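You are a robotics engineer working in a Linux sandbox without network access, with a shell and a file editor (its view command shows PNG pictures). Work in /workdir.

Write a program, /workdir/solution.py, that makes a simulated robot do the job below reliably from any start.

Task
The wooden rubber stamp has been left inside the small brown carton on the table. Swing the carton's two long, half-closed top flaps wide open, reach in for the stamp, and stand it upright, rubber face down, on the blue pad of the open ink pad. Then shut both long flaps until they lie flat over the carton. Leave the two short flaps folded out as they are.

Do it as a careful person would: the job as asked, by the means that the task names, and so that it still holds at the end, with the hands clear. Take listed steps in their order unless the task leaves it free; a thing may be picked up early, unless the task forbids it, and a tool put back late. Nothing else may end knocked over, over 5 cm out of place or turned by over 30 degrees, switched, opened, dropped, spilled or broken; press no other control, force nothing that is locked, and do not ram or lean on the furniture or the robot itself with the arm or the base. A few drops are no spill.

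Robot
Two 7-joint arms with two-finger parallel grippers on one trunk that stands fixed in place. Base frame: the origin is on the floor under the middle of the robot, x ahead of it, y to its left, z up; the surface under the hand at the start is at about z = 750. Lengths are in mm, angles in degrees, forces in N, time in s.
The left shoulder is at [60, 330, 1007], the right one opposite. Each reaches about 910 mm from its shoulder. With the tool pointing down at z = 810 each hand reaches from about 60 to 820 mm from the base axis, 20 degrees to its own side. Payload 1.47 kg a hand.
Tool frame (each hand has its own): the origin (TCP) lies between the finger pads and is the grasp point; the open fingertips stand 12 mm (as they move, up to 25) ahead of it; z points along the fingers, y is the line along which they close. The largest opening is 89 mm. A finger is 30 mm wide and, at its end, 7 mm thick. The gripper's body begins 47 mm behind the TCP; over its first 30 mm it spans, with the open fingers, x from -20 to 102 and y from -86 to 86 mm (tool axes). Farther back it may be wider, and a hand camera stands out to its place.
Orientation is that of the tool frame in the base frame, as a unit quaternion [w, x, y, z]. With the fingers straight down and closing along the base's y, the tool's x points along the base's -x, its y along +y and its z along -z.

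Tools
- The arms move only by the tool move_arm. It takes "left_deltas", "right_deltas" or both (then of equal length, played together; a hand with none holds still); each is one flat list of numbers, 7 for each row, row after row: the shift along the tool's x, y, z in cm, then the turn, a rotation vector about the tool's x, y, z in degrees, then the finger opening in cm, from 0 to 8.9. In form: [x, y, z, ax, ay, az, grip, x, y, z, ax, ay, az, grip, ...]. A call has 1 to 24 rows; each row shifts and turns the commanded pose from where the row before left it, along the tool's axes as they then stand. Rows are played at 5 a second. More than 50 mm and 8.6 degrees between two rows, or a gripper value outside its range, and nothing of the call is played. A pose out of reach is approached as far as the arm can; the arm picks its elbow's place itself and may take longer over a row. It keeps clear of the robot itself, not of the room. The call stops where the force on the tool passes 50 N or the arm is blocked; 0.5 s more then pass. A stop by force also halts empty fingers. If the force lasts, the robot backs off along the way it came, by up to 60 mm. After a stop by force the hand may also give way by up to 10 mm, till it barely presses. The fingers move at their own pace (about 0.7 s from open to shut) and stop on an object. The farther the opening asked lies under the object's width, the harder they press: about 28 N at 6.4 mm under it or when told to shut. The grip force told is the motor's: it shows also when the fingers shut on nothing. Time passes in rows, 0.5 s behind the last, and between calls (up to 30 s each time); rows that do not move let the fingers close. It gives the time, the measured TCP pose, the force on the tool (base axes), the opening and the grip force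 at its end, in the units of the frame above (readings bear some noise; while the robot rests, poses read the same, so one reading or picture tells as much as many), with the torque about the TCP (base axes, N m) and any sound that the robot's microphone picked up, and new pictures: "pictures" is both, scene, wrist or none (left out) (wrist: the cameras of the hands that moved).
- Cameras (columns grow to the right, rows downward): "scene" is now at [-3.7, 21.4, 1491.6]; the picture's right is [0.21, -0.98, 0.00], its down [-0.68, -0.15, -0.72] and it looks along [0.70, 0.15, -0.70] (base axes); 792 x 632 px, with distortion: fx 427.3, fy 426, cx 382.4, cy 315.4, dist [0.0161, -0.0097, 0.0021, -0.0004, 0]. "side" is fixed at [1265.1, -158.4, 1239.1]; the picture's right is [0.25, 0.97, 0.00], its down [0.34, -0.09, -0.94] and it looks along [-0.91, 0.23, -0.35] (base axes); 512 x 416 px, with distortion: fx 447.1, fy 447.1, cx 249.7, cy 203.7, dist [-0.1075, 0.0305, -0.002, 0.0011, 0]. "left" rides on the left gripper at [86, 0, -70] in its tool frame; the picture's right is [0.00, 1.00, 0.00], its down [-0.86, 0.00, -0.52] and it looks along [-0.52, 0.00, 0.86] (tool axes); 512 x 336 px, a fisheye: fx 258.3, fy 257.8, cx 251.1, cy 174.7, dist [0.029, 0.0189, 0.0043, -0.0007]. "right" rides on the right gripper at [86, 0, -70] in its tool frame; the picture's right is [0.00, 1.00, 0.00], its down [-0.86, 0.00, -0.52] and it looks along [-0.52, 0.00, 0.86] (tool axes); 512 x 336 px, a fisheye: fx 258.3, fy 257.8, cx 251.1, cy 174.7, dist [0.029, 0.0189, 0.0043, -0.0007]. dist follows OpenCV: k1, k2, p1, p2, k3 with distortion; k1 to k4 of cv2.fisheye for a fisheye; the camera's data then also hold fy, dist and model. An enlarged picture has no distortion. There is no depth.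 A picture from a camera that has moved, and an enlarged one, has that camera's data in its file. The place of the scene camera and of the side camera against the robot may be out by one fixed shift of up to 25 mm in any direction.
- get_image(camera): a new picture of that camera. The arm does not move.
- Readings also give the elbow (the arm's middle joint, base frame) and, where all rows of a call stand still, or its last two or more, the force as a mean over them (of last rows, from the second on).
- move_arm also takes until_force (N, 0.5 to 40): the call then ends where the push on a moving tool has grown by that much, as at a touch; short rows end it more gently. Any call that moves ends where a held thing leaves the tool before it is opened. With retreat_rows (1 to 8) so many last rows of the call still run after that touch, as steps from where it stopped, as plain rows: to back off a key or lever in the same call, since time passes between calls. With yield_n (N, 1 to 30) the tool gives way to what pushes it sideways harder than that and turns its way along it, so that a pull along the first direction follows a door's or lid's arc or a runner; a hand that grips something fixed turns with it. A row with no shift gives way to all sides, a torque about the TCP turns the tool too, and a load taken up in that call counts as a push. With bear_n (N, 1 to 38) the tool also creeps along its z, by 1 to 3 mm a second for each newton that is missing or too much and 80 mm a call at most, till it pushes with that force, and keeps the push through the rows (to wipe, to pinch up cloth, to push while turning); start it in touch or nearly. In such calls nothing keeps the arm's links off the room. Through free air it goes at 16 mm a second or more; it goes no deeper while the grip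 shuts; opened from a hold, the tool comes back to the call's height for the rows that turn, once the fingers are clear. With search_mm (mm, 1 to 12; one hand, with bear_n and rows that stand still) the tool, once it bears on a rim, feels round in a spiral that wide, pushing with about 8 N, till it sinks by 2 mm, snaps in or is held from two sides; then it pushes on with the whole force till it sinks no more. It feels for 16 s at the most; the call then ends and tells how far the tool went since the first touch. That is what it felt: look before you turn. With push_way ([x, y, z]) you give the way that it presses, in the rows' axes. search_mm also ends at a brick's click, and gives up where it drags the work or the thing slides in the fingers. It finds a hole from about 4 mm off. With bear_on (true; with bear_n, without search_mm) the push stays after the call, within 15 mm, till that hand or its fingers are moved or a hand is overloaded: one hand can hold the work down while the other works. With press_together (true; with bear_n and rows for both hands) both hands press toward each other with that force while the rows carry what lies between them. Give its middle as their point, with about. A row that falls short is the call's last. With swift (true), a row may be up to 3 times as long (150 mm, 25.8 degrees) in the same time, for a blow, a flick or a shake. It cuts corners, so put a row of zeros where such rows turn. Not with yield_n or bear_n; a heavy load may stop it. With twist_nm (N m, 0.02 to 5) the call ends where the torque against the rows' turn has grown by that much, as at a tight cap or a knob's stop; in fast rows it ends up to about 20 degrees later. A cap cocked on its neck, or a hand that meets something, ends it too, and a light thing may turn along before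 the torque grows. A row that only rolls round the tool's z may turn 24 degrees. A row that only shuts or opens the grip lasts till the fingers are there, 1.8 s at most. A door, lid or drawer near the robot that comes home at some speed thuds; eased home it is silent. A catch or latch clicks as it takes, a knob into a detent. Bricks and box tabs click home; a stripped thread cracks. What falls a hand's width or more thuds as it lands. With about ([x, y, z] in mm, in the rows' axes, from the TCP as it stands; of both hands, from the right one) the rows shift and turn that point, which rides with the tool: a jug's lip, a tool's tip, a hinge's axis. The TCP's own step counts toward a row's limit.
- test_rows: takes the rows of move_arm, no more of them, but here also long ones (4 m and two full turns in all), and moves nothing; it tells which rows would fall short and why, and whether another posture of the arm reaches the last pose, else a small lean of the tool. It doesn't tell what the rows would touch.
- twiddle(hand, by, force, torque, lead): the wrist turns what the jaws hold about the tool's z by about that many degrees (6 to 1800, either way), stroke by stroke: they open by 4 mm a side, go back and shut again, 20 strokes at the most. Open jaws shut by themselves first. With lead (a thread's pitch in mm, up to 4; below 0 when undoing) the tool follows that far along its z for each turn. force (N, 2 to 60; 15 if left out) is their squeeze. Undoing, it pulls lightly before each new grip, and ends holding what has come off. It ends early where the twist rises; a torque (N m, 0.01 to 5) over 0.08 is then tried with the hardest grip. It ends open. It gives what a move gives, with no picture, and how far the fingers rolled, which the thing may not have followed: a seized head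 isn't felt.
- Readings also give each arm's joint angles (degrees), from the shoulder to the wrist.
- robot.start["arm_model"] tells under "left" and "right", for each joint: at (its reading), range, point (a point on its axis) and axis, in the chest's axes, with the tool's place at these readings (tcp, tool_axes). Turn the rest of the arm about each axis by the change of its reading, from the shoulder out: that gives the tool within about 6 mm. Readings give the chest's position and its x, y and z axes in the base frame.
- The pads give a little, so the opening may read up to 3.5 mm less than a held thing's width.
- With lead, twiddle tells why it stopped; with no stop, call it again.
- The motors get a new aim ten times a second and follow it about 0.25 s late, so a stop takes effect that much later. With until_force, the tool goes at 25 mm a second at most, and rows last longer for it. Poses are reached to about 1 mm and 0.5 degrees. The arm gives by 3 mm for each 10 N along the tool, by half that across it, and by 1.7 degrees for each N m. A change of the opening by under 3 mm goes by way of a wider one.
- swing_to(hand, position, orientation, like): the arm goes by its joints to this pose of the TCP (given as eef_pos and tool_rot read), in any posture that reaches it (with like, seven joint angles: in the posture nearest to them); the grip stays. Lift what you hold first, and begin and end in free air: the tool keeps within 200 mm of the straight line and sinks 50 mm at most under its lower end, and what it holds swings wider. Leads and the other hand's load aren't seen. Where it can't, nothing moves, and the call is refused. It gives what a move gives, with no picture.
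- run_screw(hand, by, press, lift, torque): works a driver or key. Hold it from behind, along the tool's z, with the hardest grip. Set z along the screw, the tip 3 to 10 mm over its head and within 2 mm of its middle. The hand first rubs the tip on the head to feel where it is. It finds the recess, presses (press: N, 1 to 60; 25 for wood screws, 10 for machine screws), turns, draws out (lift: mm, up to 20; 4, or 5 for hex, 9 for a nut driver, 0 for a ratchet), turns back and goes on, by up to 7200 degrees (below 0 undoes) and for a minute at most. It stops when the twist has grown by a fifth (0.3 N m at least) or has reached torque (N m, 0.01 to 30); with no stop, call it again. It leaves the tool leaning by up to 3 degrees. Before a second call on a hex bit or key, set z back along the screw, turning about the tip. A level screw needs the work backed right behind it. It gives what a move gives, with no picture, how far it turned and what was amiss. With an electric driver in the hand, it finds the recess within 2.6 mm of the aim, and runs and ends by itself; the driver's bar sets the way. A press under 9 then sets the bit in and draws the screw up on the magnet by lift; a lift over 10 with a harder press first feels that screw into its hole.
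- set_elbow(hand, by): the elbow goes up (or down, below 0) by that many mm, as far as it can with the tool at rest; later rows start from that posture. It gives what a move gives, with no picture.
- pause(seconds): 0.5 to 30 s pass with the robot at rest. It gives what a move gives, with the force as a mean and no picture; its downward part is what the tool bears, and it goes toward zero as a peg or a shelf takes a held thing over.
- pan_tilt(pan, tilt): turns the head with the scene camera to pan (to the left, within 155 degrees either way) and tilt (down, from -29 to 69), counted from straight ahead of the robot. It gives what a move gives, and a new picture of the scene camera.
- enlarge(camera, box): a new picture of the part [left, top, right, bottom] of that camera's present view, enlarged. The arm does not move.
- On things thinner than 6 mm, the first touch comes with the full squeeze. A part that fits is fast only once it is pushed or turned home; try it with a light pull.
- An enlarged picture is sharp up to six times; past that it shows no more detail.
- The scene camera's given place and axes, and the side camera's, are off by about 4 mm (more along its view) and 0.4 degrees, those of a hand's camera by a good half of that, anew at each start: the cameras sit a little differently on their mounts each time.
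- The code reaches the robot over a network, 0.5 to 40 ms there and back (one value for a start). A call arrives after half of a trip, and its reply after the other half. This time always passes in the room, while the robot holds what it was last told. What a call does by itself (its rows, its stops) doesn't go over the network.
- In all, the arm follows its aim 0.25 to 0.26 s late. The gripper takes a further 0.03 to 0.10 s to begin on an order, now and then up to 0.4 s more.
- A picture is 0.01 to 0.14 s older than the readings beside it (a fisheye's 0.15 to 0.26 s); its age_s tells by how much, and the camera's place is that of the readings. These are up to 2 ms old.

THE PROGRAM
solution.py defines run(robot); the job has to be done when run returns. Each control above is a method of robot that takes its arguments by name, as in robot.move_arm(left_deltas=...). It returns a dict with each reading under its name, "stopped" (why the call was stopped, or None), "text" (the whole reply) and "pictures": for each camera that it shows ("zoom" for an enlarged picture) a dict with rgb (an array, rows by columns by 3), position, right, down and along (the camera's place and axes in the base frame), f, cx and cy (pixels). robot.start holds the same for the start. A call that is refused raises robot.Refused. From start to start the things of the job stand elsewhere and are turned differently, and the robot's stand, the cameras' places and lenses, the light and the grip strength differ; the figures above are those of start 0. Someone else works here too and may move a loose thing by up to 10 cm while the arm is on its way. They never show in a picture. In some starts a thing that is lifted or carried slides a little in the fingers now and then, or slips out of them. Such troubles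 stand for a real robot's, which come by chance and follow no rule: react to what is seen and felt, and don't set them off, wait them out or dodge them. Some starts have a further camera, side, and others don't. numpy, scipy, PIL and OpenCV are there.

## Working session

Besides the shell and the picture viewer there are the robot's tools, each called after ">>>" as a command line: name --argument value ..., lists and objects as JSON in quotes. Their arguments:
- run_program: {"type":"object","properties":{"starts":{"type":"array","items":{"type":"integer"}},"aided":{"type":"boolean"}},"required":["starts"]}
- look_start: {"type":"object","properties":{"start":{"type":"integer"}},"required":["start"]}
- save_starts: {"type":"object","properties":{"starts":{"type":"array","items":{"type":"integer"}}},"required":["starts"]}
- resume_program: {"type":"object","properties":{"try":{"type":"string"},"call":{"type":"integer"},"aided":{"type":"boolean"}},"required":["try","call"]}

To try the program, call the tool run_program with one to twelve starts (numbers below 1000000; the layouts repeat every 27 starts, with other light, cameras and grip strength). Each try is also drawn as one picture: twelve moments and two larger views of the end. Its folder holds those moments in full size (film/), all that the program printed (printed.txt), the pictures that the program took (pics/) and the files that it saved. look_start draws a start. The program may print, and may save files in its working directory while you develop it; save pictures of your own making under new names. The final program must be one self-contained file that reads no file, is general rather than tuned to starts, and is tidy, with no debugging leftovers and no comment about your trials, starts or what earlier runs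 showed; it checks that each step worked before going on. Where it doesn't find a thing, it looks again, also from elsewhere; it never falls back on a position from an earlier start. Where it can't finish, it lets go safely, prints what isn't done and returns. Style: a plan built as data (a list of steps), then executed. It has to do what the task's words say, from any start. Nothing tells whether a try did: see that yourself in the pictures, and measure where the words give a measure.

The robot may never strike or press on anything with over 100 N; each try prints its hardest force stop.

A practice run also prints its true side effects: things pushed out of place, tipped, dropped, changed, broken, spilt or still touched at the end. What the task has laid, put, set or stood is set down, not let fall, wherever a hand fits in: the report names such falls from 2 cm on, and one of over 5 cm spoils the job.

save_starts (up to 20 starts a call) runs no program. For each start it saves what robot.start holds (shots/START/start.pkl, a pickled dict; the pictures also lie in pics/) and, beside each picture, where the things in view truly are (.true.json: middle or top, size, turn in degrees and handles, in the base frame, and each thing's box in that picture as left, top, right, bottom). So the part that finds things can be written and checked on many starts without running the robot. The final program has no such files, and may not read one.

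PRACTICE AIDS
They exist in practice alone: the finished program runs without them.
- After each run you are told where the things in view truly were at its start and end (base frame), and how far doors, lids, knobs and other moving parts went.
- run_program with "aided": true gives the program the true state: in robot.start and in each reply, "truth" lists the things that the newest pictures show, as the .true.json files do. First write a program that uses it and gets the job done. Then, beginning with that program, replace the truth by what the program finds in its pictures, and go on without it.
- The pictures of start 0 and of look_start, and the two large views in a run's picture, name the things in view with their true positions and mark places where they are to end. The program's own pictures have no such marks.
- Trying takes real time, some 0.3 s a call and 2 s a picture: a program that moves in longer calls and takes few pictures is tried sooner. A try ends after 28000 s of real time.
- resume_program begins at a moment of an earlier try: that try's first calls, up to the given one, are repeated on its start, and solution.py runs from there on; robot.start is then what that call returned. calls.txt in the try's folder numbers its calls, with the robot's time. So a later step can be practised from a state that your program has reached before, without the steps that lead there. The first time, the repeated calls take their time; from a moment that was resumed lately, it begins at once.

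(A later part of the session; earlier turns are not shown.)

```bash
cd /workdir; cat dev/src/3_planning.py dev/src/4_robot.py
```

```text
# ---------------------------------------------------------------------------------------------
# Planning: where the hand has room, and how to push a flap and hold the stamp

# The left shoulder, the wrist's place against the TCP, and its distances from the shoulder.
SHOULDER = np.array([60.0, 330.0, 1007.0])
WRIST_BEHIND, WRIST_ASIDE, LONGEST_REACH, SHORTEST_REACH = 247.0, 76.0, 632.0, 215.0
# The free space beyond which more is no gain, and how far a loose flap may be brushed aside.
AMPLE, GRAZE = 25.0, 9.0
# The fingers' opening on the way to the knob, and the angle past which a flap leans outward.
GRASP_OPENING, UPRIGHT = 48.0, 100.0
# The height from which a hand feels its way down onto a thing.
HOVER = 16.0


@dataclass(frozen=True)
class Room:
    """What the hand must keep off: modelled boxes, and the heights of all else on the table."""
    boxes: np.ndarray
    heights: HeightMap

    def clearance(self, tools, parts, sweeps=0.0):
        """The free space, up to AMPLE, round parts in tool axes, as each tool moves by its sweep."""
        placed, sweeps = tools[:, None] @ parts, np.broadcast_to(sweeps, place_of(tools).shape)
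        corners = carry(placed, CORNERS)
        corners = np.concatenate([corners, corners + sweeps[:, None, None]], 2)
        free = (corners[..., 2] - self.heights.at(corners)).min((1, 2)).clip(None, AMPLE)
        low, high = corners.min(2), corners.max(2)
        for obstacle in self.boxes:
            bounds = carry(obstacle, CORNERS)
            near = ((low < bounds.max(0) + AMPLE) & (high > bounds.min(0) - AMPLE)).all(-1)
            pose, part = np.nonzero(near & (free > 0)[:, None])
            others = np.broadcast_to(obstacle, (len(pose), 4, 4))
            np.minimum.at(free, pose, separation(placed[pose, part], others, sweeps[pose]))
        return free


def crowding(clearance, least=3.0):
    """The cost of having only so much free space."""
    return np.where(clearance < least, np.inf, ((18 - clearance).clip(0) / 8) ** 2)


def strain(side, tools):
    """The cost to an arm of taking these tool poses; infinite where they are out of reach."""
    along = tools[..., :3, 2]
    arm = place_of(tools) - WRIST_BEHIND * along - SHOULDER * (1, side, 1)
    ahead = (arm * along).sum(-1)
    aside = np.linalg.norm(arm - ahead[..., None] * along, axis=-1) - WRIST_ASIDE
    reach = np.hypot(ahead, aside)
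    askew = wrap(heading_of(tools[..., :3, 0] + along) - heading_of(arm))
    across = (-side * tools[..., 1, 3] - 60).clip(0)
    cost = (((reach - 570).clip(0) / 30) ** 2 + ((330 - reach).clip(0) / 70) ** 2
            + (askew / 75) ** 2 + (across / 110) ** 2)
    return np.where((reach > LONGEST_REACH) | (reach < SHORTEST_REACH), np.inf, cost)


def camera_at(eye, target, heading=0.0):
    """The pose of a camera that looks at the target, with the heading at its picture's top."""
    along = unit(np.asarray(target, float) - eye)
    right = unit(np.cross(along, spin("z", heading)[:3, 0]))
    camera = shift(*eye)
    camera[:3, :3] = np.column_stack([right, np.cross(along, right), along])
    return camera


def plan_look(side, mount, points, room, parts, tool, shunned):
    """A pose near the tool's, away from shunned eyes, whose camera shows the points, or None."""
    target = points.mean(0)
    leans = (0, 12, -12, 25, -25, 40)
    heading, lean, distance = grid(range(-150, 151, 30), leans, (290, 350, 410)).T
    eyes = place_of(shift(*target) @ spin("z", heading) @ spin("y", -lean) @ shift(0, 0, distance))
    cameras = np.array([camera_at(eye, target, way) for eye, way in zip(eyes, heading)])
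    tools = cameras @ np.linalg.inv(mount)
    hidden = np.array([1 - in_sight(eye, points, room.boxes).mean() for eye in eyes])
    turn = np.array([np.linalg.norm(difference(tool, other)[1]) for other in tools])
    cost = (strain(side, tools) + crowding(room.clearance(tools, parts), 18) + 12 * hidden
            + ((lean + 4) / 24) ** 2 + (distance - 290) / 100 + (turn / 90) ** 2)
    for eye in shunned:
        cost += 8 * (np.linalg.norm(eyes - eye, axis=-1) < 90)
    return tools[cost.argmin()] if np.isfinite(cost.min()) else None


@dataclass(frozen=True)
class Push:
    """A way to swing a flap with shut fingers: from hover, through entry, along the arc."""
    cost: float
    side: int
    hover: np.ndarray
    entry: np.ndarray
    arc: np.ndarray


def finger_points():
    """Points along the edges of the shut fingers, in the tool's axes."""
    edges = grid((-1, 1), (-1, 1), np.linspace(-1, 1, 30))
    return carry(hand_boxes(0)[:FINGER_BOXES], edges).reshape(-1, 3)


def touching(carton, flap, angle, turn, station, opening):
    """The tool pose, with the given turn, at which the fingers touch a flap near its free edge."""
    frame = carton.flap_frame(flap, angle)
    points = carry(turn, finger_points()) @ frame[:3, :3]
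    overlap = np.interp(angle, (42, 90), (14.5, 20)) if opening else 24.0
    innermost = points[:, 1].max()
    depth = points[points[:, 1] > innermost - overlap, 2]
    local = (station * flap, overlap - FLAP_DEPTH - innermost,
             -depth.max() if opening else CARD - depth.min())
    return moved(turn, carry(frame, np.array([local]))[0])


def plan_push(carton, flap, goal, room, sides):
    """The best way for one of the hands to swing a flap, in a room without the long flaps.

    These give way, so that a graze against them only adds to the cost.
    """
    start = carton.angle(flap)
    opening = goal > start
    if opening or start < UPRIGHT:
        stances = [(0, 35), (0, 25), (0, 15), (0, 45), (60 * flap, 55), (90 * flap, 55)]
        stations = (-10, -55)
    else:
        stances = [(-heading * flap, tilt) for tilt in (55, 62) for heading in (60, 45, 75, 90)]
        stations = (-15, -60, 30, 70)
    angles = np.linspace(start, goal, 2 + int(abs(goal - start) / 12))
    parts, pushes = hand_boxes(0), []
    other_flap = replace(room, boxes=carton.boxes[[FLAP_INDEX[-flap]]])
    for (rank, stance), (place, station) in product(enumerate(stances), enumerate(stations)):
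        turn = tool_turn(carton.yaw + stance[0], stance[1])
        arc = np.array([touching(carton, flap, angle, turn, station, opening) for angle in angles])
        length, along = carton.frame[:3, 0], turn[:3, 2]
        across = unit(np.cross(length, along))
        outward = carton.flap_frame(flap, start)[:3, 2]
        if start < UPRIGHT and not opening:
            across = outward
        entry = moved(arc[0], 9 * across * np.sign(across @ outward) * (-1 if opening else 1))
        hover = moved(entry, -70 * along)
        tools = np.concatenate([subdivide([hover, entry], 20, 90), arc[angles > 15]])
        flaps = carton.flap_frame(flap, angles) @ LONG_FLAP
        behind = (arc[:, None] @ parts[FINGER_BOXES:]).reshape(-1, 4, 4)
        off_flap = separation(behind, np.repeat(flaps, len(parts) - FINGER_BOXES, 0)).min()
        off_flaps = min(off_flap, other_flap.clearance(tools, parts).min())
        cost = (0.3 * rank + 0.3 * place + crowding(room.clearance(tools, parts).min())
                + crowding(off_flaps + GRAZE))
        pushes += [Push(cost + strain(side, tools).max() + (side != flap), side, hover, entry, arc)
                   for side in sides]
    best = min(pushes, key=lambda push: push.cost)
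    if not np.isfinite(best.cost):
        raise Snag(f"no hand has room to swing the {HANDS[flap]} flap")
    return best


def knob_holds():
    """The ways to hold the knob, in the stamp's axes, that keep the hand off the block."""
    tilts = (*range(-130, -60, 10), *range(-60, 30, 15), *range(30, 131, 10))
    heading, skew, tilt = grid(range(0, 360, 10), (0, 15, -15), tilts).T
    holds = (shift(0, 0, KNOB_HEIGHT) @ spin("z", heading) @ spin("x", skew) @ tool_turn(0, tilt)
             @ shift(0, 0, -6))
    parts = (holds[:, None] @ hand_boxes(2 * KNOB_RADIUS)).reshape(-1, 4, 4)
    off_block = separation(parts, np.broadcast_to(STAMP_BLOCK, parts.shape))
    return holds[off_block.reshape(len(holds), -1).min(1) > 1]


HOLDS = knob_holds()


def holds_on(stamp):
    """The tool poses of all holds on a resting stamp, raised where the pads would touch ground."""
    tools = stamp @ HOLDS
    ground = carry(stamp @ STAMP_BOXES[:2], CORNERS)[..., 2].min()
    pads = carry(tools[:, None] @ hand_boxes(2 * KNOB_RADIUS)[:2], CORNERS)
    lift = (ground + 3.5 - pads[..., 2].min((1, 2))).clip(0, 13)
    return moved(tools, lift[:, None] * UP)


def ways_out(tools):
    """For each tool pose two ways off a stamp, of three poses each: straight up, or back first."""
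    back = -unit(tools[:, :3, 2] * (1, 1, 0))
    up = np.broadcast_to(UP, back.shape)
    offsets = np.array([[45 * up, 100 * up, 150 * up],
                        [50 * back + 22 * up, 105 * back + 22 * up, 110 * back + 90 * up]])
    return moved(tools[:, None, None], np.moveaxis(offsets, 2, 0))


def rate_holds(stamps, tools, room, slack=-4.0):
    """For tool poses at resting stamps: the costs, by hand, pose and way out.

    The slack is added to the free space round the stamp, which must not catch on a flap's edge.
    """
    stamps, ways = np.broadcast_to(stamps, tools.shape), ways_out(tools)
    tilt = np.degrees(np.arccos((-tools[:, 2, 2]).clip(-1, 1)))
    camera_below = (-tools[:, 2, 0]).clip(0)
    awkward = ((tilt - 28) / 30) ** 2 + 3 * camera_below + (6 * tools[:, 2, 1]) ** 2
    costs = np.array([np.maximum(strain(side, tools)[:, None], strain(side, ways[:, :, -1]))
                      for side in HANDS]) + awkward[:, None] + (0, 1)
    worth = np.flatnonzero((tilt < 75) & np.isfinite(costs).any((0, 2)))
    parts, free = hand_boxes(GRASP_OPENING), np.zeros((len(tools), 2))
    free[worth] = room.clearance(tools[worth], parts, HOVER * UP)[:, None]
    ends = place_of(ways) - place_of(tools)[:, None, None]
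    sweeps = np.diff(ends, axis=2, prepend=0)
    for way, leg in product(range(2), range(3)):
        worth = np.flatnonzero(free[:, way] > 0)
        end, back = ends[worth, way, leg], -sweeps[worth, way, leg]
        round_stamp = room.clearance(moved(stamps[worth], end), STAMP_BOXES, back * (leg > 0))
        free[worth, way] = np.min([free[worth, way], round_stamp + slack,
                                   room.clearance(ways[worth, way, leg], parts, back)], 0)
    return costs + crowding(free)


def hold_costs(stamp, room):
    """The costs of the holds on a resting stamp, by hand and hold."""
    return rate_holds(stamp, holds_on(stamp), room).min(2)


def plan_drag(stamp, goal, room):
    """The hand, its pose with shut fingertips on the stamp's block, and a pull toward the goal."""
    faces = carry(stamp @ STAMP_BLOCK, np.concatenate([np.eye(3), -np.eye(3)]))
    way, axis = np.append(goal - middle_of(stamp)[:2], 0), stamp[:3, 2]
    # A block that is to go first is pressed behind its edge, so that it doesn't roll over.
    contact = faces[faces[:, 2].argmax()] + 12 * max(0, -unit(way) @ axis) * axis
    heading, skew, tilt = grid(range(0, 360, 15), range(-40, 41, 10), range(-20, 51, 10)).T
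    turns = spin("z", heading) @ spin("x", skew) @ tool_turn(0, tilt)
    tips = carry(turns, grid((-15, 15), (-7, 7), [25]))
    lowest = np.average(tips, 1, np.exp(-tips[..., [2, 2, 2]]))
    touches, drags = moved(turns, contact - lowest), []
    way[:2] = goal - contact[:2]
    for length in (70, 45, 25):
        pull = unit(way) * min(length, np.linalg.norm(way))
        tools = moved(touches, np.array([[along * pull + height * UP]
                                         for along, height in grid((0, 1), range(0, 151, 50))]))
        free = np.min([room.clearance(stage, hand_boxes(0)) for stage in tools], 0)
        for side in HANDS:
            costs = (strain(side, tools).max(0) + crowding(free) + (tilt ** 2 + skew ** 2) / 900
                     - length / 10)
            drags.append((costs.min(), side, touches[costs.argmin()], pull))
    cost, *drag = min(drags, key=itemgetter(0))
    if not np.isfinite(cost):
        raise Snag("no hand has room to get at the stamp")
    return drag


class Route:
    """The places to put the stamp next: on the pad, or on a free spot to take a new hold there."""
    REGRIP, SAG = 9.0, 4.0
    ASKEW = np.array([0, 10, -10, 18, -18] * 2)

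    def __init__(self, pad, spots, room):
        self.room, self.spots = room, spots
        self.stands = pad @ spin("z", self.ASKEW + np.repeat([0, 180], 5))
        self.blemishes = (self.ASKEW / 10) ** 2

    @cached_property
    def finishing(self):
        """The costs of standing the stamp on the pad, by hand and hold."""
        return np.min([hold_costs(stand, self.room) + blemish
                       for stand, blemish in zip(self.stands, self.blemishes)], 0)

    @cached_property
    def detours(self):
        """The poses on free spots, the cost from each on, and the cost from each hold on."""
        centred = [moved(pose, -middle_of(pose) * (1, 1, 0)) for pose in POSTURES.values()]
        rests = np.array([shift(*spot, TABLE) @ spin("z", yaw) @ pose
                          for spot, yaw, pose in product(self.spots, range(0, 360, 45), centred)])
        costs, from_hold = np.array([hold_costs(rest, self.room) for rest in rests]), self.finishing
        for _ in range(3):
            from_rest = self.REGRIP + (costs + from_hold).min((1, 2))
            from_hold = np.minimum(from_hold, (costs + from_rest[:, None, None]).min(0))
        return rests, from_rest, from_hold

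    def take(self, stamp):
        """The hand, the tool pose and the way out with which to pick the stamp up, or None."""
        tools = holds_on(stamp)
        picking = rate_holds(stamp, tools, self.room, slack=6)
        costs = picking + self.finishing[..., None]
        if self.spots and costs.min() > picking.min() + self.REGRIP:
            costs = picking + self.detours[2][..., None]
        if not np.isfinite(costs).any():
            return None
        hand, hold, way = np.unravel_index(costs.argmin(), costs.shape)
        return list(HANDS)[hand], tools[hold], ways_out(tools)[hold, way]

    def put(self, side, held):
        """The stamp's pose and the way in, for a stamp that is held so in the tool's axes."""
        def best_of(stamps, onward):
            aloft = moved(stamps, self.SAG * UP)
            tools = aloft @ np.linalg.inv(held)
            costs = rate_holds(aloft, tools, self.room)[list(HANDS).index(side)] + onward[:, None]
            place, way = np.unravel_index(costs.argmin(), costs.shape)
            return costs.min(), stamps[place], ways_out(tools)[place, way]

        options = [best_of(self.stands, self.blemishes)]
        if self.spots and options[0][0] > self.REGRIP:
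            options.append(best_of(*self.detours[:2]))
        cost, stamp, way = min(options, key=itemgetter(0))
        if not np.isfinite(cost):
            raise Snag("there is no room to put the stamp down as it is held")
        return stamp, way

# ---------------------------------------------------------------------------------------------
# The robot

MOST_ROWS = 24
# An arm's easy posture: the elbow up, the wrist high in front, the hand's camera looking down.
EASY_JOINTS = (20, -40, -8, 138, -7, 50)
EASY_WRIST = np.array([370.0, 300.0, 1320.0])
LOOKING_DOWN = tool_turn(0, 31)
LOWEST_ELBOW = 1150.0


def easy_pose(side, tool):
    """The tool so turned, with the wrist high in front of its shoulder."""
    return moved(tool, EASY_WRIST * (1, side, 1) + WRIST_BEHIND * tool[:3, 2] - place_of(tool))


class Arms:
    """Moves the hands to poses in the base frame and keeps their latest readings."""

    def __init__(self, robot):
        self.robot, self.readings = robot, robot.start
        self.openings = {side: WIDEST for side in HANDS}

    def pose(self, side):
        w, x, y, z = self.readings[f"{HANDS[side]}_tool_rot"]
        pose = shift(*self.readings[f"{HANDS[side]}_eef_pos"])
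        pose[:3, :3] = Rotation.from_quat([x, y, z, w]).as_matrix()
        return pose

    def width(self, side):
        return self.readings[f"{HANDS[side]}_gripper_width"]

    def boxes(self):
        """Both hands as they stand."""
        return np.concatenate([self.pose(side) @ hand_boxes(self.width(side)) for side in HANDS])

    def _rows(self, side, poses):
        """The argument of move_arm that leads a hand from the first pose through the others."""
        rows = []
        for a, b in zip(poses, poses[1:]):
            offset, turn = difference(a, b)
            rows += [*offset @ a[:3, :3] / 10, *turn, self.openings[side] / 10]
        return {f"{HANDS[side]}_deltas": [float(value) for value in rows]}

    def reaches(self, side, path):
        """Whether the arm can follow the path from its present posture."""
        picks = np.unique(np.linspace(0, len(path) - 1, MOST_ROWS).round().astype(int))
        rows = self._rows(side, [self.pose(side), *np.array(path)[picks]])
        return "short" not in self.robot.test_rows(**rows)["text"]

    def follow(self, paths, stride=40.0, **options):
        """Moves each hand along its path, in step. Returns why they stopped early, or None."""
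        paths = {side: subdivide([self.pose(side), *path, path[-1]], stride, min(7.0, stride / 2))
                 for side, path in paths.items()}
        shares = np.linspace(0, 1, max(map(len, paths.values())))
        for first in range(0, len(shares), MOST_ROWS):
            rows, ends = {}, {}
            for side, path in paths.items():
                part = path[(shares[first:first + MOST_ROWS] * (len(path) - 1)).round().astype(int)]
                rows.update(self._rows(side, [self.pose(side), *part]))
                ends[side] = part[-1]
            self.readings = self.robot.move_arm(**rows, pictures="none", **options)
            if self.readings["stopped"]:
                return self.readings["stopped"]
            if any(differ(end, self.pose(side), 8, 3) for side, end in ends.items()):
                return "the hand fell short of its aim"
        return None

    def move(self, paths, stride=40.0, **options):
        """Follows paths on which nothing is expected to stop the hands."""
        trouble = self.follow(paths, stride, **options)
        if trouble:
            raise Snag(trouble)

    @contextmanager
    def reaching_in(self, side, way):
        """Takes the hand in along a way out, and back out from wherever it has got to."""
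        def depth(poses):
            return np.linalg.norm(place_of(poses) - place_of(way[-1]), axis=-1)

        try:
            self.move({side: way[-2::-1]}, 20, until_force=5)
            yield
        finally:
            self.follow({side: way[depth(way) <= depth(self.pose(side))]}, 22)

    def bear_down(self, side, tool):
        """Lowers the hand to about this pose, until it or what it holds bears lightly."""
        self.move({side: [moved(tool, HOVER * UP)]}, 15, until_force=3)
        if not self.follow({side: [moved(tool, -13 * UP)]}, 3, until_force=2.5):
            raise Snag("there was nothing to bear on")

    def grip(self, side, opening):
        """Opens or shuts the fingers where the hand stands."""
        if opening != self.openings[side]:
            self.openings[side] = opening
            self.follow({side: [self.pose(side)]})

    def twisted(self, side):
        """Whether the arm has wound itself far from its easy posture."""
        joints = self.readings[f"{HANDS[side]}_joint angles"]
        return abs(joints[2]) > 60 or abs(joints[4]) > 90 or joints[5] < 0 or abs(joints[6]) > 120

    def raise_elbow(self, side):
        """Keeps the forearm off tall things when the elbow has swung out and down."""
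        if self.readings[f"{HANDS[side]}_elbow"][2] < LOWEST_ELBOW:
            self.readings = self.robot.set_elbow(hand=HANDS[side], by=130)

    def swing(self, side, tool, roll=0.0):
        """Goes by the joints to a pose high over the table, in the easiest posture for it."""
        x, y, z, w = Rotation.from_matrix(tool[:3, :3]).as_quat().tolist()
        self.readings = self.robot.swing_to(hand=HANDS[side], position=place_of(tool).tolist(),
                                            orientation=[w, x, y, z], like=[*EASY_JOINTS, roll])
        if self.readings["stopped"]:
            raise Snag(self.readings["stopped"])

    def _crossing(self, side, target, room, parts):
        """The lowest path to the target that rises, passes over all in its way, and sinks."""
        start = self.pose(side)
        for level in np.arange(min(start[2, 3], target[2, 3]), RIM + 320, 15):
            ends = [moved(pose, max(0, level - pose[2, 3]) * UP) for pose in (start, target)]
            if room.clearance(subdivide(ends, 15, 8), parts).min() >= 18:
                return [*ends, target]
        raise Snag("there is no free way for the hand")

    def travel(self, side, target, room, load=NO_BOXES, then=()):
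        """Goes through free air to the target, in a posture that can also do the path 'then'."""
        def change_posture(turn, roll):
            self.follow({side: self._crossing(side, easy_pose(side, self.pose(side)), room, parts)})
            if self.pose(side)[2, 3] > RIM + 160:
                with suppress(self.robot.Refused):
                    self.swing(side, easy_pose(side, turn), roll)

        parts = np.concatenate([hand_boxes(self.width(side)), load])
        if self.twisted(side):
            change_posture(LOOKING_DOWN, 0.0)
        for roll in (0.0, 140.0, -140.0, None):
            path = self._crossing(side, target, room, parts)
            if self.reaches(side, [*path, *then]):
                self.move({side: path})
                return self.raise_elbow(side)
            if roll is None:
                raise Snag(f"the {HANDS[side]} arm can't reach there")
            change_posture(target, roll)


class Cameras:
    """Takes pictures, and works out where a hand must be for its camera to see a place."""

    def __init__(self, robot, arms):
        self.robot, self.arms = robot, arms
        self.first = {name: View(picture, arms.boxes())
                      for name, picture in robot.start["pictures"].items()}
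        self.mounts = {side: np.linalg.inv(arms.pose(side)) @ self.first[name].pose
                       for side, name in HANDS.items()}

    def from_hands(self, sides=tuple(HANDS)):
        """New wide pictures from the hands."""
        return [View(self.robot.get_image(camera=name)["pictures"][name], self.arms.boxes())
                for name in map(HANDS.get, sides)]

    def from_head(self, pan, tilt):
        """A new picture from the head, turned so."""
        reply = self.robot.pan_tilt(pan=pan, tilt=tilt)
        return View(reply["pictures"]["scene"], self.arms.boxes())

    def close_up(self, side, points):
        """An enlarged picture of the part of a hand camera's view that holds the points."""
        lens = self.first[HANDS[side]]
        here = self.arms.pose(side) @ self.mounts[side]
        pixels = lens.project(carry(lens.pose @ np.linalg.inv(here), points.reshape(-1, 3)))
        low = pixels.min(0).clip(0, lens.size - 60)
        high = pixels.max(0).clip(low + 60, lens.size)
        reply = self.robot.enlarge(camera=HANDS[side], box=[int(v) for v in (*low, *high)])
        return View(reply["pictures"]["zoom"], self.arms.boxes())
```

```bash
cd /workdir; cat dev/src/5_steps.py
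```

```text
# ---------------------------------------------------------------------------------------------
# What is known of the things, and how more is found out

# The height and the places (for the left hand) from which the hands look over the table.
WATCH_HEIGHT = 1200.0
LOOKOUTS = ((540, 300), (600, 160), (600, 480), (420, 160))
# How far round a place the stamp is sought in one picture, and how far in all.
CLOSE_REACH, WIDE_REACH, FARTHEST_ROLL = 60.0, 120.0, 450.0
# What the first search is for: a carton with half-shut flaps, anywhere round the table's middle.
SOUGHT_CARTON = Carton(*np.mean(WORK_AREA, 1), yaw=0.0, left=45.0, right=45.0)


def has_moved(before, after, length, angle):
    """Whether two poses differ by that much, for a thing that looks the same from behind."""
    return all(differ(before, after @ spin("z", turn), length, angle) for turn in (0, 180))


class Job:
    """The places of carton, ink pad and stamp as last seen, and the means to see them anew."""

    def __init__(self, robot):
        self.arms = Arms(robot)
        self.cameras = Cameras(robot, self.arms)
        self.heights = HeightMap()
        self.carton = self.pad = self.stamp = None
        self.holder = self.held = self.last_place = None
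        self.was_set_down = False
        self.doubted = {}

    def room(self, side=None, flaps=True, stamp=True):
        """What a hand must keep off, with or without the long flaps and the resting stamp."""
        boxes = [NO_BOXES]
        if self.carton:
            boxes.append(self.carton.boxes if flaps else self.carton.frame @ CARTON_BODY)
        if self.pad is not None:
            boxes.append([self.pad @ PAD_CASE])
        if stamp and self.stamp is not None:
            boxes.append(self.stamp @ STAMP_BOXES)
        if side:
            boxes.append(self.arms.pose(-side) @ hand_boxes(self.arms.width(-side)))
        return Room(np.concatenate(boxes), self.heights)

    def free_spots(self):
        return self.heights.free_spots(self.carton, self.pad)

    def stamp_inside(self):
        return within(self.carton.frame, middle_of(self.stamp)[None], CARTON_HALF).all()

    def load(self, side):
        """The boxes of what a hand holds, in its own axes."""
        return self.held @ STAMP_BOXES if side == self.holder else NO_BOXES

    def in_turn(self, sides=tuple(HANDS)):
        """The hands in an order that frees each one's way home: the one farther across first."""
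        middle = self.carton.y if self.carton else 0.0
        return sorted(sides, key=lambda side: side * (self.arms.pose(side)[1, 3] - middle))

    def aim_camera(self, side, eye, target):
        """Takes an empty hand, with its fingers open, to where its camera has this view."""
        tool = camera_at(np.array(eye, float), target) @ np.linalg.inv(self.cameras.mounts[side])
        if differ(self.arms.pose(side), tool, 25, 10):
            self.arms.travel(side, tool, self.room(side), self.load(side))
        if side != self.holder:
            self.arms.grip(side, WIDEST)

    def watch(self, side, beyond=-np.inf):
        """Parks a hand high on its own side of the carton, at least so far out, facing it."""
        x = min(self.carton.x - 40, 590)
        y = side * min(max(side * self.carton.y + 175, beyond), 600)
        self.aim_camera(side, (x, y, WATCH_HEIGHT), (x, y - side * 60, RIM))

    def go(self, side, tool, then=(), alone=True):
        """Takes a hand through free air to a pose, once the other hand has made way."""
        farthest = max(-side * (pose @ shift(0, 0, back))[1, 3]
                       for pose in (tool, *then) for back in (0, -WRIST_BEHIND))
        _, y, z = place_of(self.arms.pose(-side))
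        if alone and (-side * y < farthest + 190 or z < RIM + 150):
            self.watch(-side, farthest + 290)
        self.arms.travel(side, tool, self.room(side), self.load(side), then)

    def close_ups(self, middle, core, reach):
        """Yields two enlarged pictures of all within reach of a place, with its core unhidden."""
        side = self.holder or (LEFT if middle[1] > self.pad_divide() else RIGHT)
        points = middle + lattice(*np.outer(core, (-1, 1)), 15).reshape(-1, 3)
        around = middle + CORNERS * (reach, reach, 30)
        parts = np.concatenate([hand_boxes(WIDEST), hand_boxes(0), self.load(side)])
        shunned = []
        for _ in range(2):
            tool = plan_look(side, self.cameras.mounts[side], points, self.room(stamp=False),
                             parts, self.arms.pose(side), shunned)
            if tool is None:
                return
            self.go(side, tool)
            if side != self.holder:
                self.arms.grip(side, WIDEST)
            view = self.cameras.close_up(side, around).past(self.arms.pose(side) @ self.load(side))
            shunned.append(view.eye)
            yield view

    def pad_divide(self):
        """The y that parts the hands' fields; the hand on the pad's side gets the carton too."""
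        if self.pad is None:
            return 0.0
        return self.carton.y + (-1 if self.pad[1, 3] > self.carton.y else 1) * CARTON_WIDTH / 2

    def sweep(self):
        """Yields new wide pictures of the table, from one pair of lookouts after another."""
        for x, y in LOOKOUTS:
            for side in self.in_turn():
                self.aim_camera(side, (x, side * y, WATCH_HEIGHT), (x, side * y, TABLE))
            yield self.cameras.from_hands()
        yield [self.cameras.from_head(pan, 48) for pan in (-25, 25)]

    def see_carton(self, flaps=tuple(HANDS)):
        """Measures the carton from both sides, searching if need be, and returns those views."""
        sweep = self.sweep()
        while True:
            if self.carton:
                for side in self.in_turn():
                    self.watch(side)
                views = self.cameras.from_hands()
                carton = fit_carton(views, self.carton, flaps)
                if carton:
                    self.carton = carton
                    return views
            views = next(sweep, None)
            if views is None:
                raise Snag("the carton isn't seen")
            self.carton = spot_carton(views, self.carton or SOUGHT_CARTON, 400) or self.carton

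    def check_carton(self):
        """Makes sure, from where the hands are, that the carton still stands where it did."""
        before = self.carton
        self.carton = fit_carton(self.cameras.from_hands(), before, ()) or before
        if has_moved(before.frame, self.carton.frame, 10, 3):
            raise Snag("the carton has moved")

    def doubt(self, thing, pose):
        """Breaks off for a fresh look at a thing, unless one has already borne this pose out."""
        earlier, self.doubted[thing] = self.doubted.get(thing), pose
        if earlier is None or has_moved(earlier, pose, 10, 12):
            raise Snag(f"the {thing} isn't seen where it was")

    def pad_in(self, view, pad):
        """The pad as a view shows it at about that pose, past carton and stamp, or None."""
        stamp = NO_BOXES if self.stamp is None else self.stamp @ STAMP_BOXES
        return fit_pad(view.past(np.concatenate([self.carton.boxes, stamp])), pad)

    def pad_stayed(self, view):
        """Whether a view shows the pad where it was."""
        pad = self.pad_in(view, self.pad)
        return pad is not None and not has_moved(self.pad, pad, 7, 8)

    def see_pad(self, overviews=()):
        """Measures the pad from close by: where it was, else wherever something like it shows."""
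        def leads():
            yield self.pad
            for views in chain([overviews], self.sweep()):
                yield spot_pad([view.past(self.carton.boxes) for view in views], WORK_AREA)

        for lead in (lead for lead in leads() if lead is not None):
            for view in self.close_ups(place_of(lead), (40, 40), 160):
                pad = self.pad_in(view, lead)
                if pad is None or has_moved(lead, pad, 7, 8):
                    pad = spot_pad([view.past(self.carton.boxes)], square_round(lead[:2, 3], 130))
                    pad = None if pad is None else self.pad_in(view, pad)
                if pad is not None:
                    self.pad = pad
                    return
        raise Snag("the ink pad isn't seen")

    def stamp_leads(self):
        """Yields places for the stamp: its last one, then on or under flaps and on the table."""
        def distance(lead):
            return np.linalg.norm((lead - origin)[:2])

        origin = self.last_place
        if origin is None:
            origin = place_of(self.carton.frame) + 30 * UP
        yield origin
        self.see_carton()
        visited = []
        leads = [np.append(ground[:2, 3], level + 26)
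                 for ground, _ in self.carton.grounds for level in (ground[2, 3], TABLE)]
        for views in self.sweep():
            leads += [blob for view in views for blob in
                      spot_blobs(view.past(self.carton.boxes), "brown", WORK_AREA, TABLE + 20, 45)]
            for lead in sorted(leads, key=distance):
                if (distance(lead) < FARTHEST_ROLL and self.heights.at(lead) < lead[2]
                        and all(np.linalg.norm(lead - other) > 45 for other in visited)):
                    visited.append(lead)
                    yield lead

    def sightings(self, lead, reach):
        """Yields likeness, pose and view of all like the stamp near a place, also from closer."""
        grounds = [(self.pad, PAD_HALF + 5), (shift(0, 0, TABLE), np.array([np.inf, np.inf])),
                   *self.carton.grounds]
        for view in self.close_ups(lead, (reach / 2, 30), reach + 20):
            likeness, stamp = find_stamp(view, lead, reach, grounds, self.carton.boxes)
            if likeness > LIKELY:
                yield likeness, stamp, view
                if reach > CLOSE_REACH:
                    yield from self.sightings(middle_of(stamp), CLOSE_REACH)

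    def see_stamp(self):
        """Measures the resting stamp; a faint sighting counts once another view bears it out."""
        self.stamp, earlier = None, []
        for lead in self.stamp_leads():
            for likeness, stamp, view in self.sightings(lead, WIDE_REACH):
                if likeness > CERTAIN or any(
                        differ(eye, view.pose, 60, 30) and not has_moved(other, stamp, 8, 15)
                        for other, eye in earlier):
                    self.stamp, self.last_place = stamp, middle_of(stamp)
                    return view
                earlier.append((stamp, view.pose))
        raise Snag("the stamp isn't seen")


# ---------------------------------------------------------------------------------------------
# The steps

# Angles of the long flaps.
WIDE_OPEN, OPEN_ENOUGH, FOLDED_IN, FLAT_ENOUGH = 167.0, 155.0, 72.0, 6.0


def survey(job):
    """Brings the arms into their working posture and finds the carton, the pad and the rest."""
    for side in HANDS:
        job.arms.swing(side, easy_pose(side, LOOKING_DOWN))
    views = [*job.cameras.first.values(), *job.cameras.from_hands()]
    job.carton = spot_carton(views, SOUGHT_CARTON, 400)
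    views += job.see_carton()
    job.see_pad(views)
    views += job.cameras.from_hands([LEFT if job.pad[1, 3] > job.carton.y else RIGHT])
    by_hand = [view for view in views if view.picture.get("model") == "fisheye"]
    job.heights.carve(by_hand, job.carton, job.pad)


def swing_flaps(job, flaps, goal):
    """Pushes long flaps to the goal angle with shut fingers, one hand to a flap, all at once."""
    arms, pushes = job.arms, {}
    for flap in flaps:
        sides = HANDS if len(flaps) == 1 else [flap]
        push = plan_push(job.carton, flap, goal, job.room(flaps=False), sides)
        pushes[push.side] = push
    for side in job.in_turn(pushes):
        push = pushes[side]
        arms.grip(side, 0)
        job.go(side, push.hover, then=[push.entry, *push.arc], alone=len(pushes) == 1)
    job.check_carton()
    try:
        arms.move({side: [push.entry] for side, push in pushes.items()}, 15, until_force=4)
        if goal > 0:
            arms.follow({side: push.arc for side, push in pushes.items()}, 10, until_force=3)
        else:
            arms.move({side: push.arc[:-1] for side, push in pushes.items()}, 10, until_force=3)
            arms.follow({side: [push.arc[-1], moved(push.arc[-1], -7 * UP)]
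                         for side, push in pushes.items()}, 2, until_force=3.5)
        for flap in flaps:
            job.carton = job.carton.with_angle(flap, goal)
    finally:
        arms.follow({side: [arms.pose(side) @ shift(0, 0, -70)] for side in pushes}, 25)


def flaps_between(job, least, most):
    """The long flaps that stand within these angles, the wider open one first."""
    flaps = sorted(HANDS, key=job.carton.angle, reverse=True)
    return [flap for flap in flaps if least <= job.carton.angle(flap) <= most]


def open_flap(job):
    """Swings the next long flap wide open."""
    swing_flaps(job, flaps_between(job, 0, OPEN_ENOUGH)[:1], WIDE_OPEN)


def shut_flap(job):
    """Folds open flaps in together, lest the empty carton tip; else presses one flap down."""
    folded_out = flaps_between(job, UPRIGHT, FLAP_LIMIT)
    if folded_out:
        swing_flaps(job, folded_out, FOLDED_IN)
    else:
        swing_flaps(job, flaps_between(job, FLAT_ENOUGH, UPRIGHT)[-1:], 0.0)


def has_slipped(job):
    """Whether the held stamp has left the fingers; if so, notes where to look for it."""
    side = job.holder
    if job.arms.width(side) > NECK_RADIUS:
        return False
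    job.holder, job.last_place = None, np.append(job.arms.pose(side)[:2, 3], TABLE + 20)
    return True


def drag_stamp(job):
    """Presses lightly on the stamp's block and slides it toward a place with more room."""
    arms, middle = job.arms, middle_of(job.stamp)
    if job.stamp_inside():
        goals = carry(job.carton.frame, grid((-20, 20), [0], [0]))[:, :2]
        goal = max(goals, key=lambda goal: np.linalg.norm(goal - middle[:2]))
    else:
        goals = job.free_spots() or [job.pad[:2, 3]]
        goal = min(goals, key=lambda goal: np.linalg.norm(goal - middle[:2]))
    side, touch, pull = plan_drag(job.stamp, goal, job.room(stamp=False))
    arms.grip(side, 0)
    job.go(side, moved(touch, 150 * UP), then=[touch, moved(touch, pull)])
    try:
        arms.bear_down(side, touch)
        for pose in subdivide([arms.pose(side), moved(arms.pose(side), pull)], 15, 1):
            arms.move({side: [pose]}, 4, bear_n=3, push_way=(-pose[2, :3]).tolist())
    finally:
        arms.follow({side: [moved(arms.pose(side), 150 * UP)]}, 25)


def make_room(job):
    """Swings flaps out of the way, wide open or else up and in; failing that, drags the stamp."""
    if job.stamp_inside():
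        flaps, goal = flaps_between(job, 0, OPEN_ENOUGH)[:1], WIDE_OPEN
    else:
        flaps, goal = flaps_between(job, UPRIGHT, FLAP_LIMIT), FOLDED_IN
    if flaps and knob_of(job.stamp)[2] < RIM:
        swing_flaps(job, flaps, goal)
    else:
        drag_stamp(job)
    job.see_carton()


def pick_stamp(job, side, tool, way):
    """Takes the stamp by its knob, and makes sure on the way down that it is still there."""
    def look_again():
        view = job.cameras.close_up(side, middle_of(job.stamp) + 50 * CORNERS)
        stamp = track_stamp(view, job.stamp, job.carton.boxes)
        if stamp is not None:
            return stamp
        if in_sight(view.eye, carry(job.stamp @ STAMP_BOXES[[0, 2]], 0.6 * CORNERS),
                    job.carton.boxes).all():
            job.doubt("stamp", job.stamp)
        return job.stamp

    arms = job.arms
    job.go(side, way[-1], then=[*way[::-1], tool])
    arms.grip(side, GRASP_OPENING)
    if job.stamp_inside():
        job.check_carton()
    look_again()
    with arms.reaching_in(side, way):
        stamp = look_again()
        approach = moved(np.array([way[0], tool]), knob_of(stamp) - knob_of(job.stamp))
        arms.move({side: approach}, 10, until_force=4)
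        arms.grip(side, 0)
        if abs(arms.width(side) - 2 * KNOB_RADIUS) > 6:
            arms.grip(side, GRASP_OPENING)
            raise Snag("the fingers missed the knob")
        job.holder, job.held = side, np.linalg.inv(arms.pose(side)) @ stamp
        job.stamp, job.was_set_down = None, False


def check_grip(job):
    """Makes sure that the stamp is still between the fingers."""
    if has_slipped(job):
        raise Snag("the stamp has slipped out")


def check_aim(job, stamp):
    """Measures how the stamp sits in the fingers, and that the pad it is meant for has stayed."""
    check_grip(job)
    side, before = job.holder, job.held
    tool = job.arms.pose(side)
    view = job.cameras.close_up(side, carry(tool @ before, CORNERS * (65, 65, 40) + 20 * UP))
    seen = fit_held_stamp([view], tool @ before, tool, job.carton.boxes)
    if seen is not None:
        job.held = np.linalg.inv(tool) @ seen
    if has_moved(before, job.held, 12, 10):
        raise Snag("the stamp has slid in the fingers")
    if (within(job.pad, place_of(stamp)[None], PAD_HALF).all()
            and not job.pad_stayed(view.past(tool @ job.load(side)))):
        job.doubt("ink pad", job.pad)


def set_down(job, stamp, way):
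    """Lowers the held stamp into this pose until it bears, lets go and draws the hand back."""
    arms, side = job.arms, job.holder
    job.go(side, way[-1], then=[*way[::-1], stamp @ np.linalg.inv(job.held)])
    with arms.reaching_in(side, way):
        check_aim(job, stamp)
        arms.bear_down(side, stamp @ np.linalg.inv(job.held))
        check_grip(job)
        arms.grip(side, GRASP_OPENING + 4)
        job.holder, job.last_place = None, middle_of(stamp)
        job.stamp, job.was_set_down = stamp, True


def move_stamp(job):
    """Takes the stamp to the pad, or to a free spot if it needs a new hold for that."""
    route = Route(job.pad, job.free_spots(), job.room(stamp=False))
    if not job.holder:
        grasp = route.take(job.stamp)
        if grasp is None:
            return make_room(job)
        pick_stamp(job, *grasp)
    check_grip(job)
    set_down(job, *route.put(job.holder, job.held))


def look_at_stamp(job):
    """Measures the stamp unless it is held, and the pad unless that can wait."""
    if job.holder and not has_slipped(job):
        job.see_pad()
        return
    view = job.see_stamp()
    if not job.stamp_inside() and not job.pad_stayed(view):
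        job.see_pad()


def stamp_stands(job):
    """Whether the stamp was set down, and stands upright with all its face on the blue pad."""
    return (job.was_set_down and job.stamp[2, 2] > 0.98
            and within(job.pad, carry(job.stamp @ STAMP_FACE, CORNERS), PAD_HALF - 4).all())


def let_go(job):
    """Lowers the held stamp until it bears, on a free spot if there is one, and leaves it there."""
    arms, side = job.arms, job.holder
    for spot in job.free_spots():
        with suppress(Snag):
            aside = spot - middle_of(arms.pose(side) @ job.held)[:2]
            job.go(side, moved(arms.pose(side), (*aside, 0)))
            break
    above = arms.pose(side)
    arms.follow({side: [moved(above, (TABLE - above[2, 3]) * UP)]}, 10, until_force=3)
    arms.grip(side, GRASP_OPENING)
    job.holder = None
    arms.move({side: [above]}, 20)


def hands_clear(job):
    """Whether both hands are well above all that stands on the table."""
    return all(job.arms.pose(side)[2, 3] > RIM + 150 for side in HANDS)


def raise_hands(job):
    """Lifts low hands straight up."""
    for side in HANDS:
        hand = job.arms.pose(side)
        job.arms.move({side: [moved(hand, max(0, RIM + 170 - hand[2, 3]) * UP)]})


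@dataclass(frozen=True)
class Step:
    """A goal: look, and while the goal isn't met, act and look again."""
    goal: str
    met: Callable
    act: Callable
    look: Callable = None
    attempts: int = 8


PLAN = [
    Step("find the carton and the ink pad", lambda job: job.heights.bare.any(), survey),
    Step("swing both long flaps wide open", lambda job: not flaps_between(job, 0, OPEN_ENOUGH),
         open_flap, Job.see_carton),
    Step("stand the stamp on the ink pad", stamp_stands, move_stamp, look_at_stamp, attempts=14),
    Step("shut both long flaps", lambda job: not flaps_between(job, FLAT_ENOUGH, FLAP_LIMIT),
         shut_flap, Job.see_carton),
    Step("leave the stamp standing on the ink pad", stamp_stands, move_stamp, look_at_stamp),
]
WIND_UP = [
    Step("let go of the stamp", lambda job: not job.holder, let_go),
    Step("take the hands clear", hands_clear, raise_hands),
]


def carry_out(step, job, setbacks):
    """Works at a step until its goal is met, and tells whether it is."""
    for attempt in range(step.attempts + 1):
        try:
            if step.look:
                step.look(job)
            if step.met(job):
                return True
            if attempt < step.attempts:
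                step.act(job)
        except setbacks as setback:
            print(f"{step.goal}: {setback}")
    return False


def run(robot):
    """Carries out the plan as far as it succeeds, winds up, and tells what is left undone."""
    succeeds = partial(carry_out, job=Job(robot), setbacks=(Snag, robot.Refused))
    undone = list(dropwhile(succeeds, PLAN))
    undone += [step for step in WIND_UP if not succeeds(step)]
    print(f"Not done: {'; '.join(step.goal for step in undone)}." if undone else "Done.")
```

```bash
cd /workdir; sed -n 95,245p dev/src/2_vision.py; cat dev/t_stack.py
```

```text
    def scale_at(self, point):
        """The pixels for each mm of a thing at that point."""
        return self.picture["f"] / np.linalg.norm(point - self.eye)

    @staticmethod
    def sample(image, pixels):
        """The image's values at the pixels, and zero outside it."""
        flat = pixels.reshape(-1, 2).astype(np.float32)
        block = np.resize(flat, (len(flat) // 1000 + 1, 1000, 2))
        values = cv2.remap(image, block, None, cv2.INTER_LINEAR)
        return values.reshape(-1, *image.shape[2:])[:len(flat)].reshape(
            pixels.shape[:-1] + image.shape[2:])

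    @cached_property
    def unhidden(self):
        """A mask of the picture without its border and its foreground."""
        mask = np.zeros(self.size[::-1], np.float32)
        mask[3:-3, 3:-3] = 1
        skin = grid(*[np.linspace(-1, 1, 7)] * 3)
        for part in self.foreground:
            pixels = self.project(carry(part, skin))
            pixels = pixels[pixels[:, 0] > -1e4]
            holds_eye = np.abs(carry(np.linalg.inv(part), self.eye[None])).max() < 1.2
            if len(pixels) > 2 and not holds_eye:
                cv2.fillConvexPoly(mask, cv2.convexHull(pixels.round().astype(np.int32)), 0)
        return mask

    def shades(self, blur, floor):
        """The brightness, redness and blueness of each pixel, as logarithms."""
        smooth = cv2.GaussianBlur(self.picture["rgb"].astype(np.float32), (0, 0), blur)
        red, green, blue = np.moveaxis(np.log(smooth + floor), -1, 0)
        return np.stack([(red + green + blue) / 3, red - green, blue - green], -1)

    @cached_property
    def masks(self):
        """For each colour a mask of the pixels that have it."""
        shades = self.shades(1.0, 4)
        hue, strength = heading_of(shades[..., 1:]), np.linalg.norm(shades[..., 1:], axis=-1)
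        masks = {name: (np.abs(wrap(hue - middle)) < stray) & (strength > least)
                 for name, (middle, stray, least) in COLOURS.items()}
        masks["dark"] = shades[..., 0] < np.median(shades[..., 0][self.unhidden > 0]) - 0.55
        return {name: self.unhidden * mask for name, mask in masks.items()}

    def shows(self, colour, points):
        """For each point, 1 where the picture has that colour there and else 0."""
        return self.sample(self.masks[colour], self.project(points))

    def edges(self, blur):
        """For each pixel the squared slopes of the shades, in units of the picture's grain."""
        blur = round(2 ** (round(2 * np.log2(max(blur, 0.8))) / 2), 2)
        if blur not in self.edge_maps:
            weighted = self.shades(blur, 12) * np.float32([1, 0.8, 0.8])
            down, right = np.gradient(weighted, axis=(0, 1))
            tensor = np.stack([right * right, right * down, down * down], -1).sum(-2)
            grain = np.median((tensor[..., 0] + tensor[..., 2])[self.unhidden > 0])
            self.edge_maps[blur] = np.dstack([tensor / (6 * grain + 1e-9), self.unhidden])
        return self.edge_maps[blur]

    def support(self, strokes, blur):
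        """For each stroke how well an edge runs along it (0 to 1), and whether it can be seen."""
        pixels = self.project(strokes)
        first, second = pixels[..., ::2, :], pixels[..., 1::2, :]
        u, v = np.moveaxis(unit(second - first), -1, 0)
        edges = self.edges(blur * self.scale_at(strokes.reshape(-1, 3).mean(0)))
        xx, xy, yy, seen = np.moveaxis(self.sample(edges, (first + second) / 2), -1, 0)
        along = (xx * u * u + 2 * xy * u * v + yy * v * v).clip(0)
        strength = (np.sqrt((xx + yy - along).clip(0)) - 1.5 * np.sqrt(along)).clip(0)
        return strength / (strength + 1), seen


class Model:
    """A thing whose outline can be laid over pictures for any values of its free quantities."""

    def boxes(self, values):
        """The boxes with which the thing hides parts of itself."""
        raise NotImplementedError

    def strokes(self, values, eye):
        """The strokes along the thing's outline, as seen from the eye."""
        raise NotImplementedError

    def visible(self, view, values, screens):
        """Which strokes neither the thing itself nor the screens hide."""
        points = self.strokes(values, view.eye)[..., ::2, :]
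        boxes = self.boxes(values)
        screens = np.broadcast_to(screens, boxes.shape[:-3] + screens.shape)
        return in_sight(view.eye, points, np.concatenate([boxes, screens], -3))

    def evidence(self, views, values, blur, screens=NO_BOXES, visible=None):
        """The summed support of all strokes that can be seen, and their number."""
        total = count = 0.0
        for k, view in enumerate(views):
            support, seen = view.support(self.strokes(values, view.eye), blur)
            seen = seen * (visible[k] if visible else self.visible(view, values, screens))
            total, count = total + (support * seen).sum(-1), count + seen.sum(-1)
        return total, count

    def quality(self, views, values, blur, screens=NO_BOXES):
        """The mean support of the strokes that can be seen."""
        total, count = self.evidence(views, values, blur, screens)
        return total / (count + 5)

    def refine(self, views, values, steps, blurs, screens=NO_BOXES, leeway=np.inf):
        """Fits the values to ever finer edges; the steps are those for a blur of 1 mm.

        A value that strays from zero by its leeway costs as much as one stroke can earn.
        """
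        for blur in blurs:
            visible = [self.visible(view, values, screens) for view in views]

            def score(trials):
                total, count = self.evidence(views, trials, blur, visible=visible)
                return total - 0.15 * count - ((trials / leeway) ** 2).sum(-1)

            for share in (1.0, 0.4):
                values = climb(score, values, np.array(steps) * blur * share)
        return values


class CartonModel(Model):
    """The values are those of a Carton."""
    BODY, FLAP = edge_strokes(CARTON_BODY, 16), edge_strokes([LONG_FLAP], 12)

    def boxes(self, values):
        return carton_boxes(values)

    def strokes(self, values, eye):
        frame, *flaps = carton_frames(values)
        return np.concatenate([carry(frame, self.BODY), *(carry(f, self.FLAP) for f in flaps)], -2)


def scan_flap(views, carton, flap):
    """The angle at which a flap's rim lies on edges, and neither cloth nor hollow shows in it."""
    angles = np.arange(0, FLAP_LIMIT + 1)
    frames = carton.flap_frame(flap, angles)
    strokes = CartonModel.FLAP.reshape(-1, 2, 3)
    rim = strokes[(strokes[:, 0, 1] < -8) & (np.abs(strokes[:, 0, 2]) < 1)].reshape(-1, 3)
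    face = carry(frames, lattice((-100, 100), (-78, -18), 20).reshape(-1, 3) + CARD * UP)
    screens = np.delete(carton.boxes, FLAP_INDEX[flap], 0)
    scores = np.zeros(len(angles))
    for view in views:
        support, seen = view.support(carry(frames, np.array([[rim], [rim + CARD * UP]])), 1.1)
        seen = seen[0] * in_sight(view.eye, carry(frames, rim[::2] + CARD / 2 * UP), screens)
        outside = ((view.eye - place_of(frames)) * frames[:, :3, 2]).sum(-1, keepdims=True) > 0
        amiss = view.shows("cloth", face) + outside * view.shows("dark", face)
        scores += (((support.max(0) - 0.35) * seen).sum(-1)
                   - (amiss * in_sight(view.eye, face, screens)).sum(-1) / 2)
    return float(angles[scores.argmax()])


from replay import *
import json
ims=[]
for f in sys.argv[1:]:
    j=json.load(open(f[:-4]+'.json')); rgb=cv2.imread(f)[...,::-1].copy()
    j=j.get('camera',j); p={**j,'rgb':rgb}
    v=View(p,NO_BOXES); im=rgb[...,::-1].copy(); m=im.copy(); m[v.masks['cloth']>0]=(0,255,0)
    ims+= [cv2.resize(x,(640,420)) for x in (im,m)]
cv2.imwrite('dev/t.png',tile(ims,2))
```

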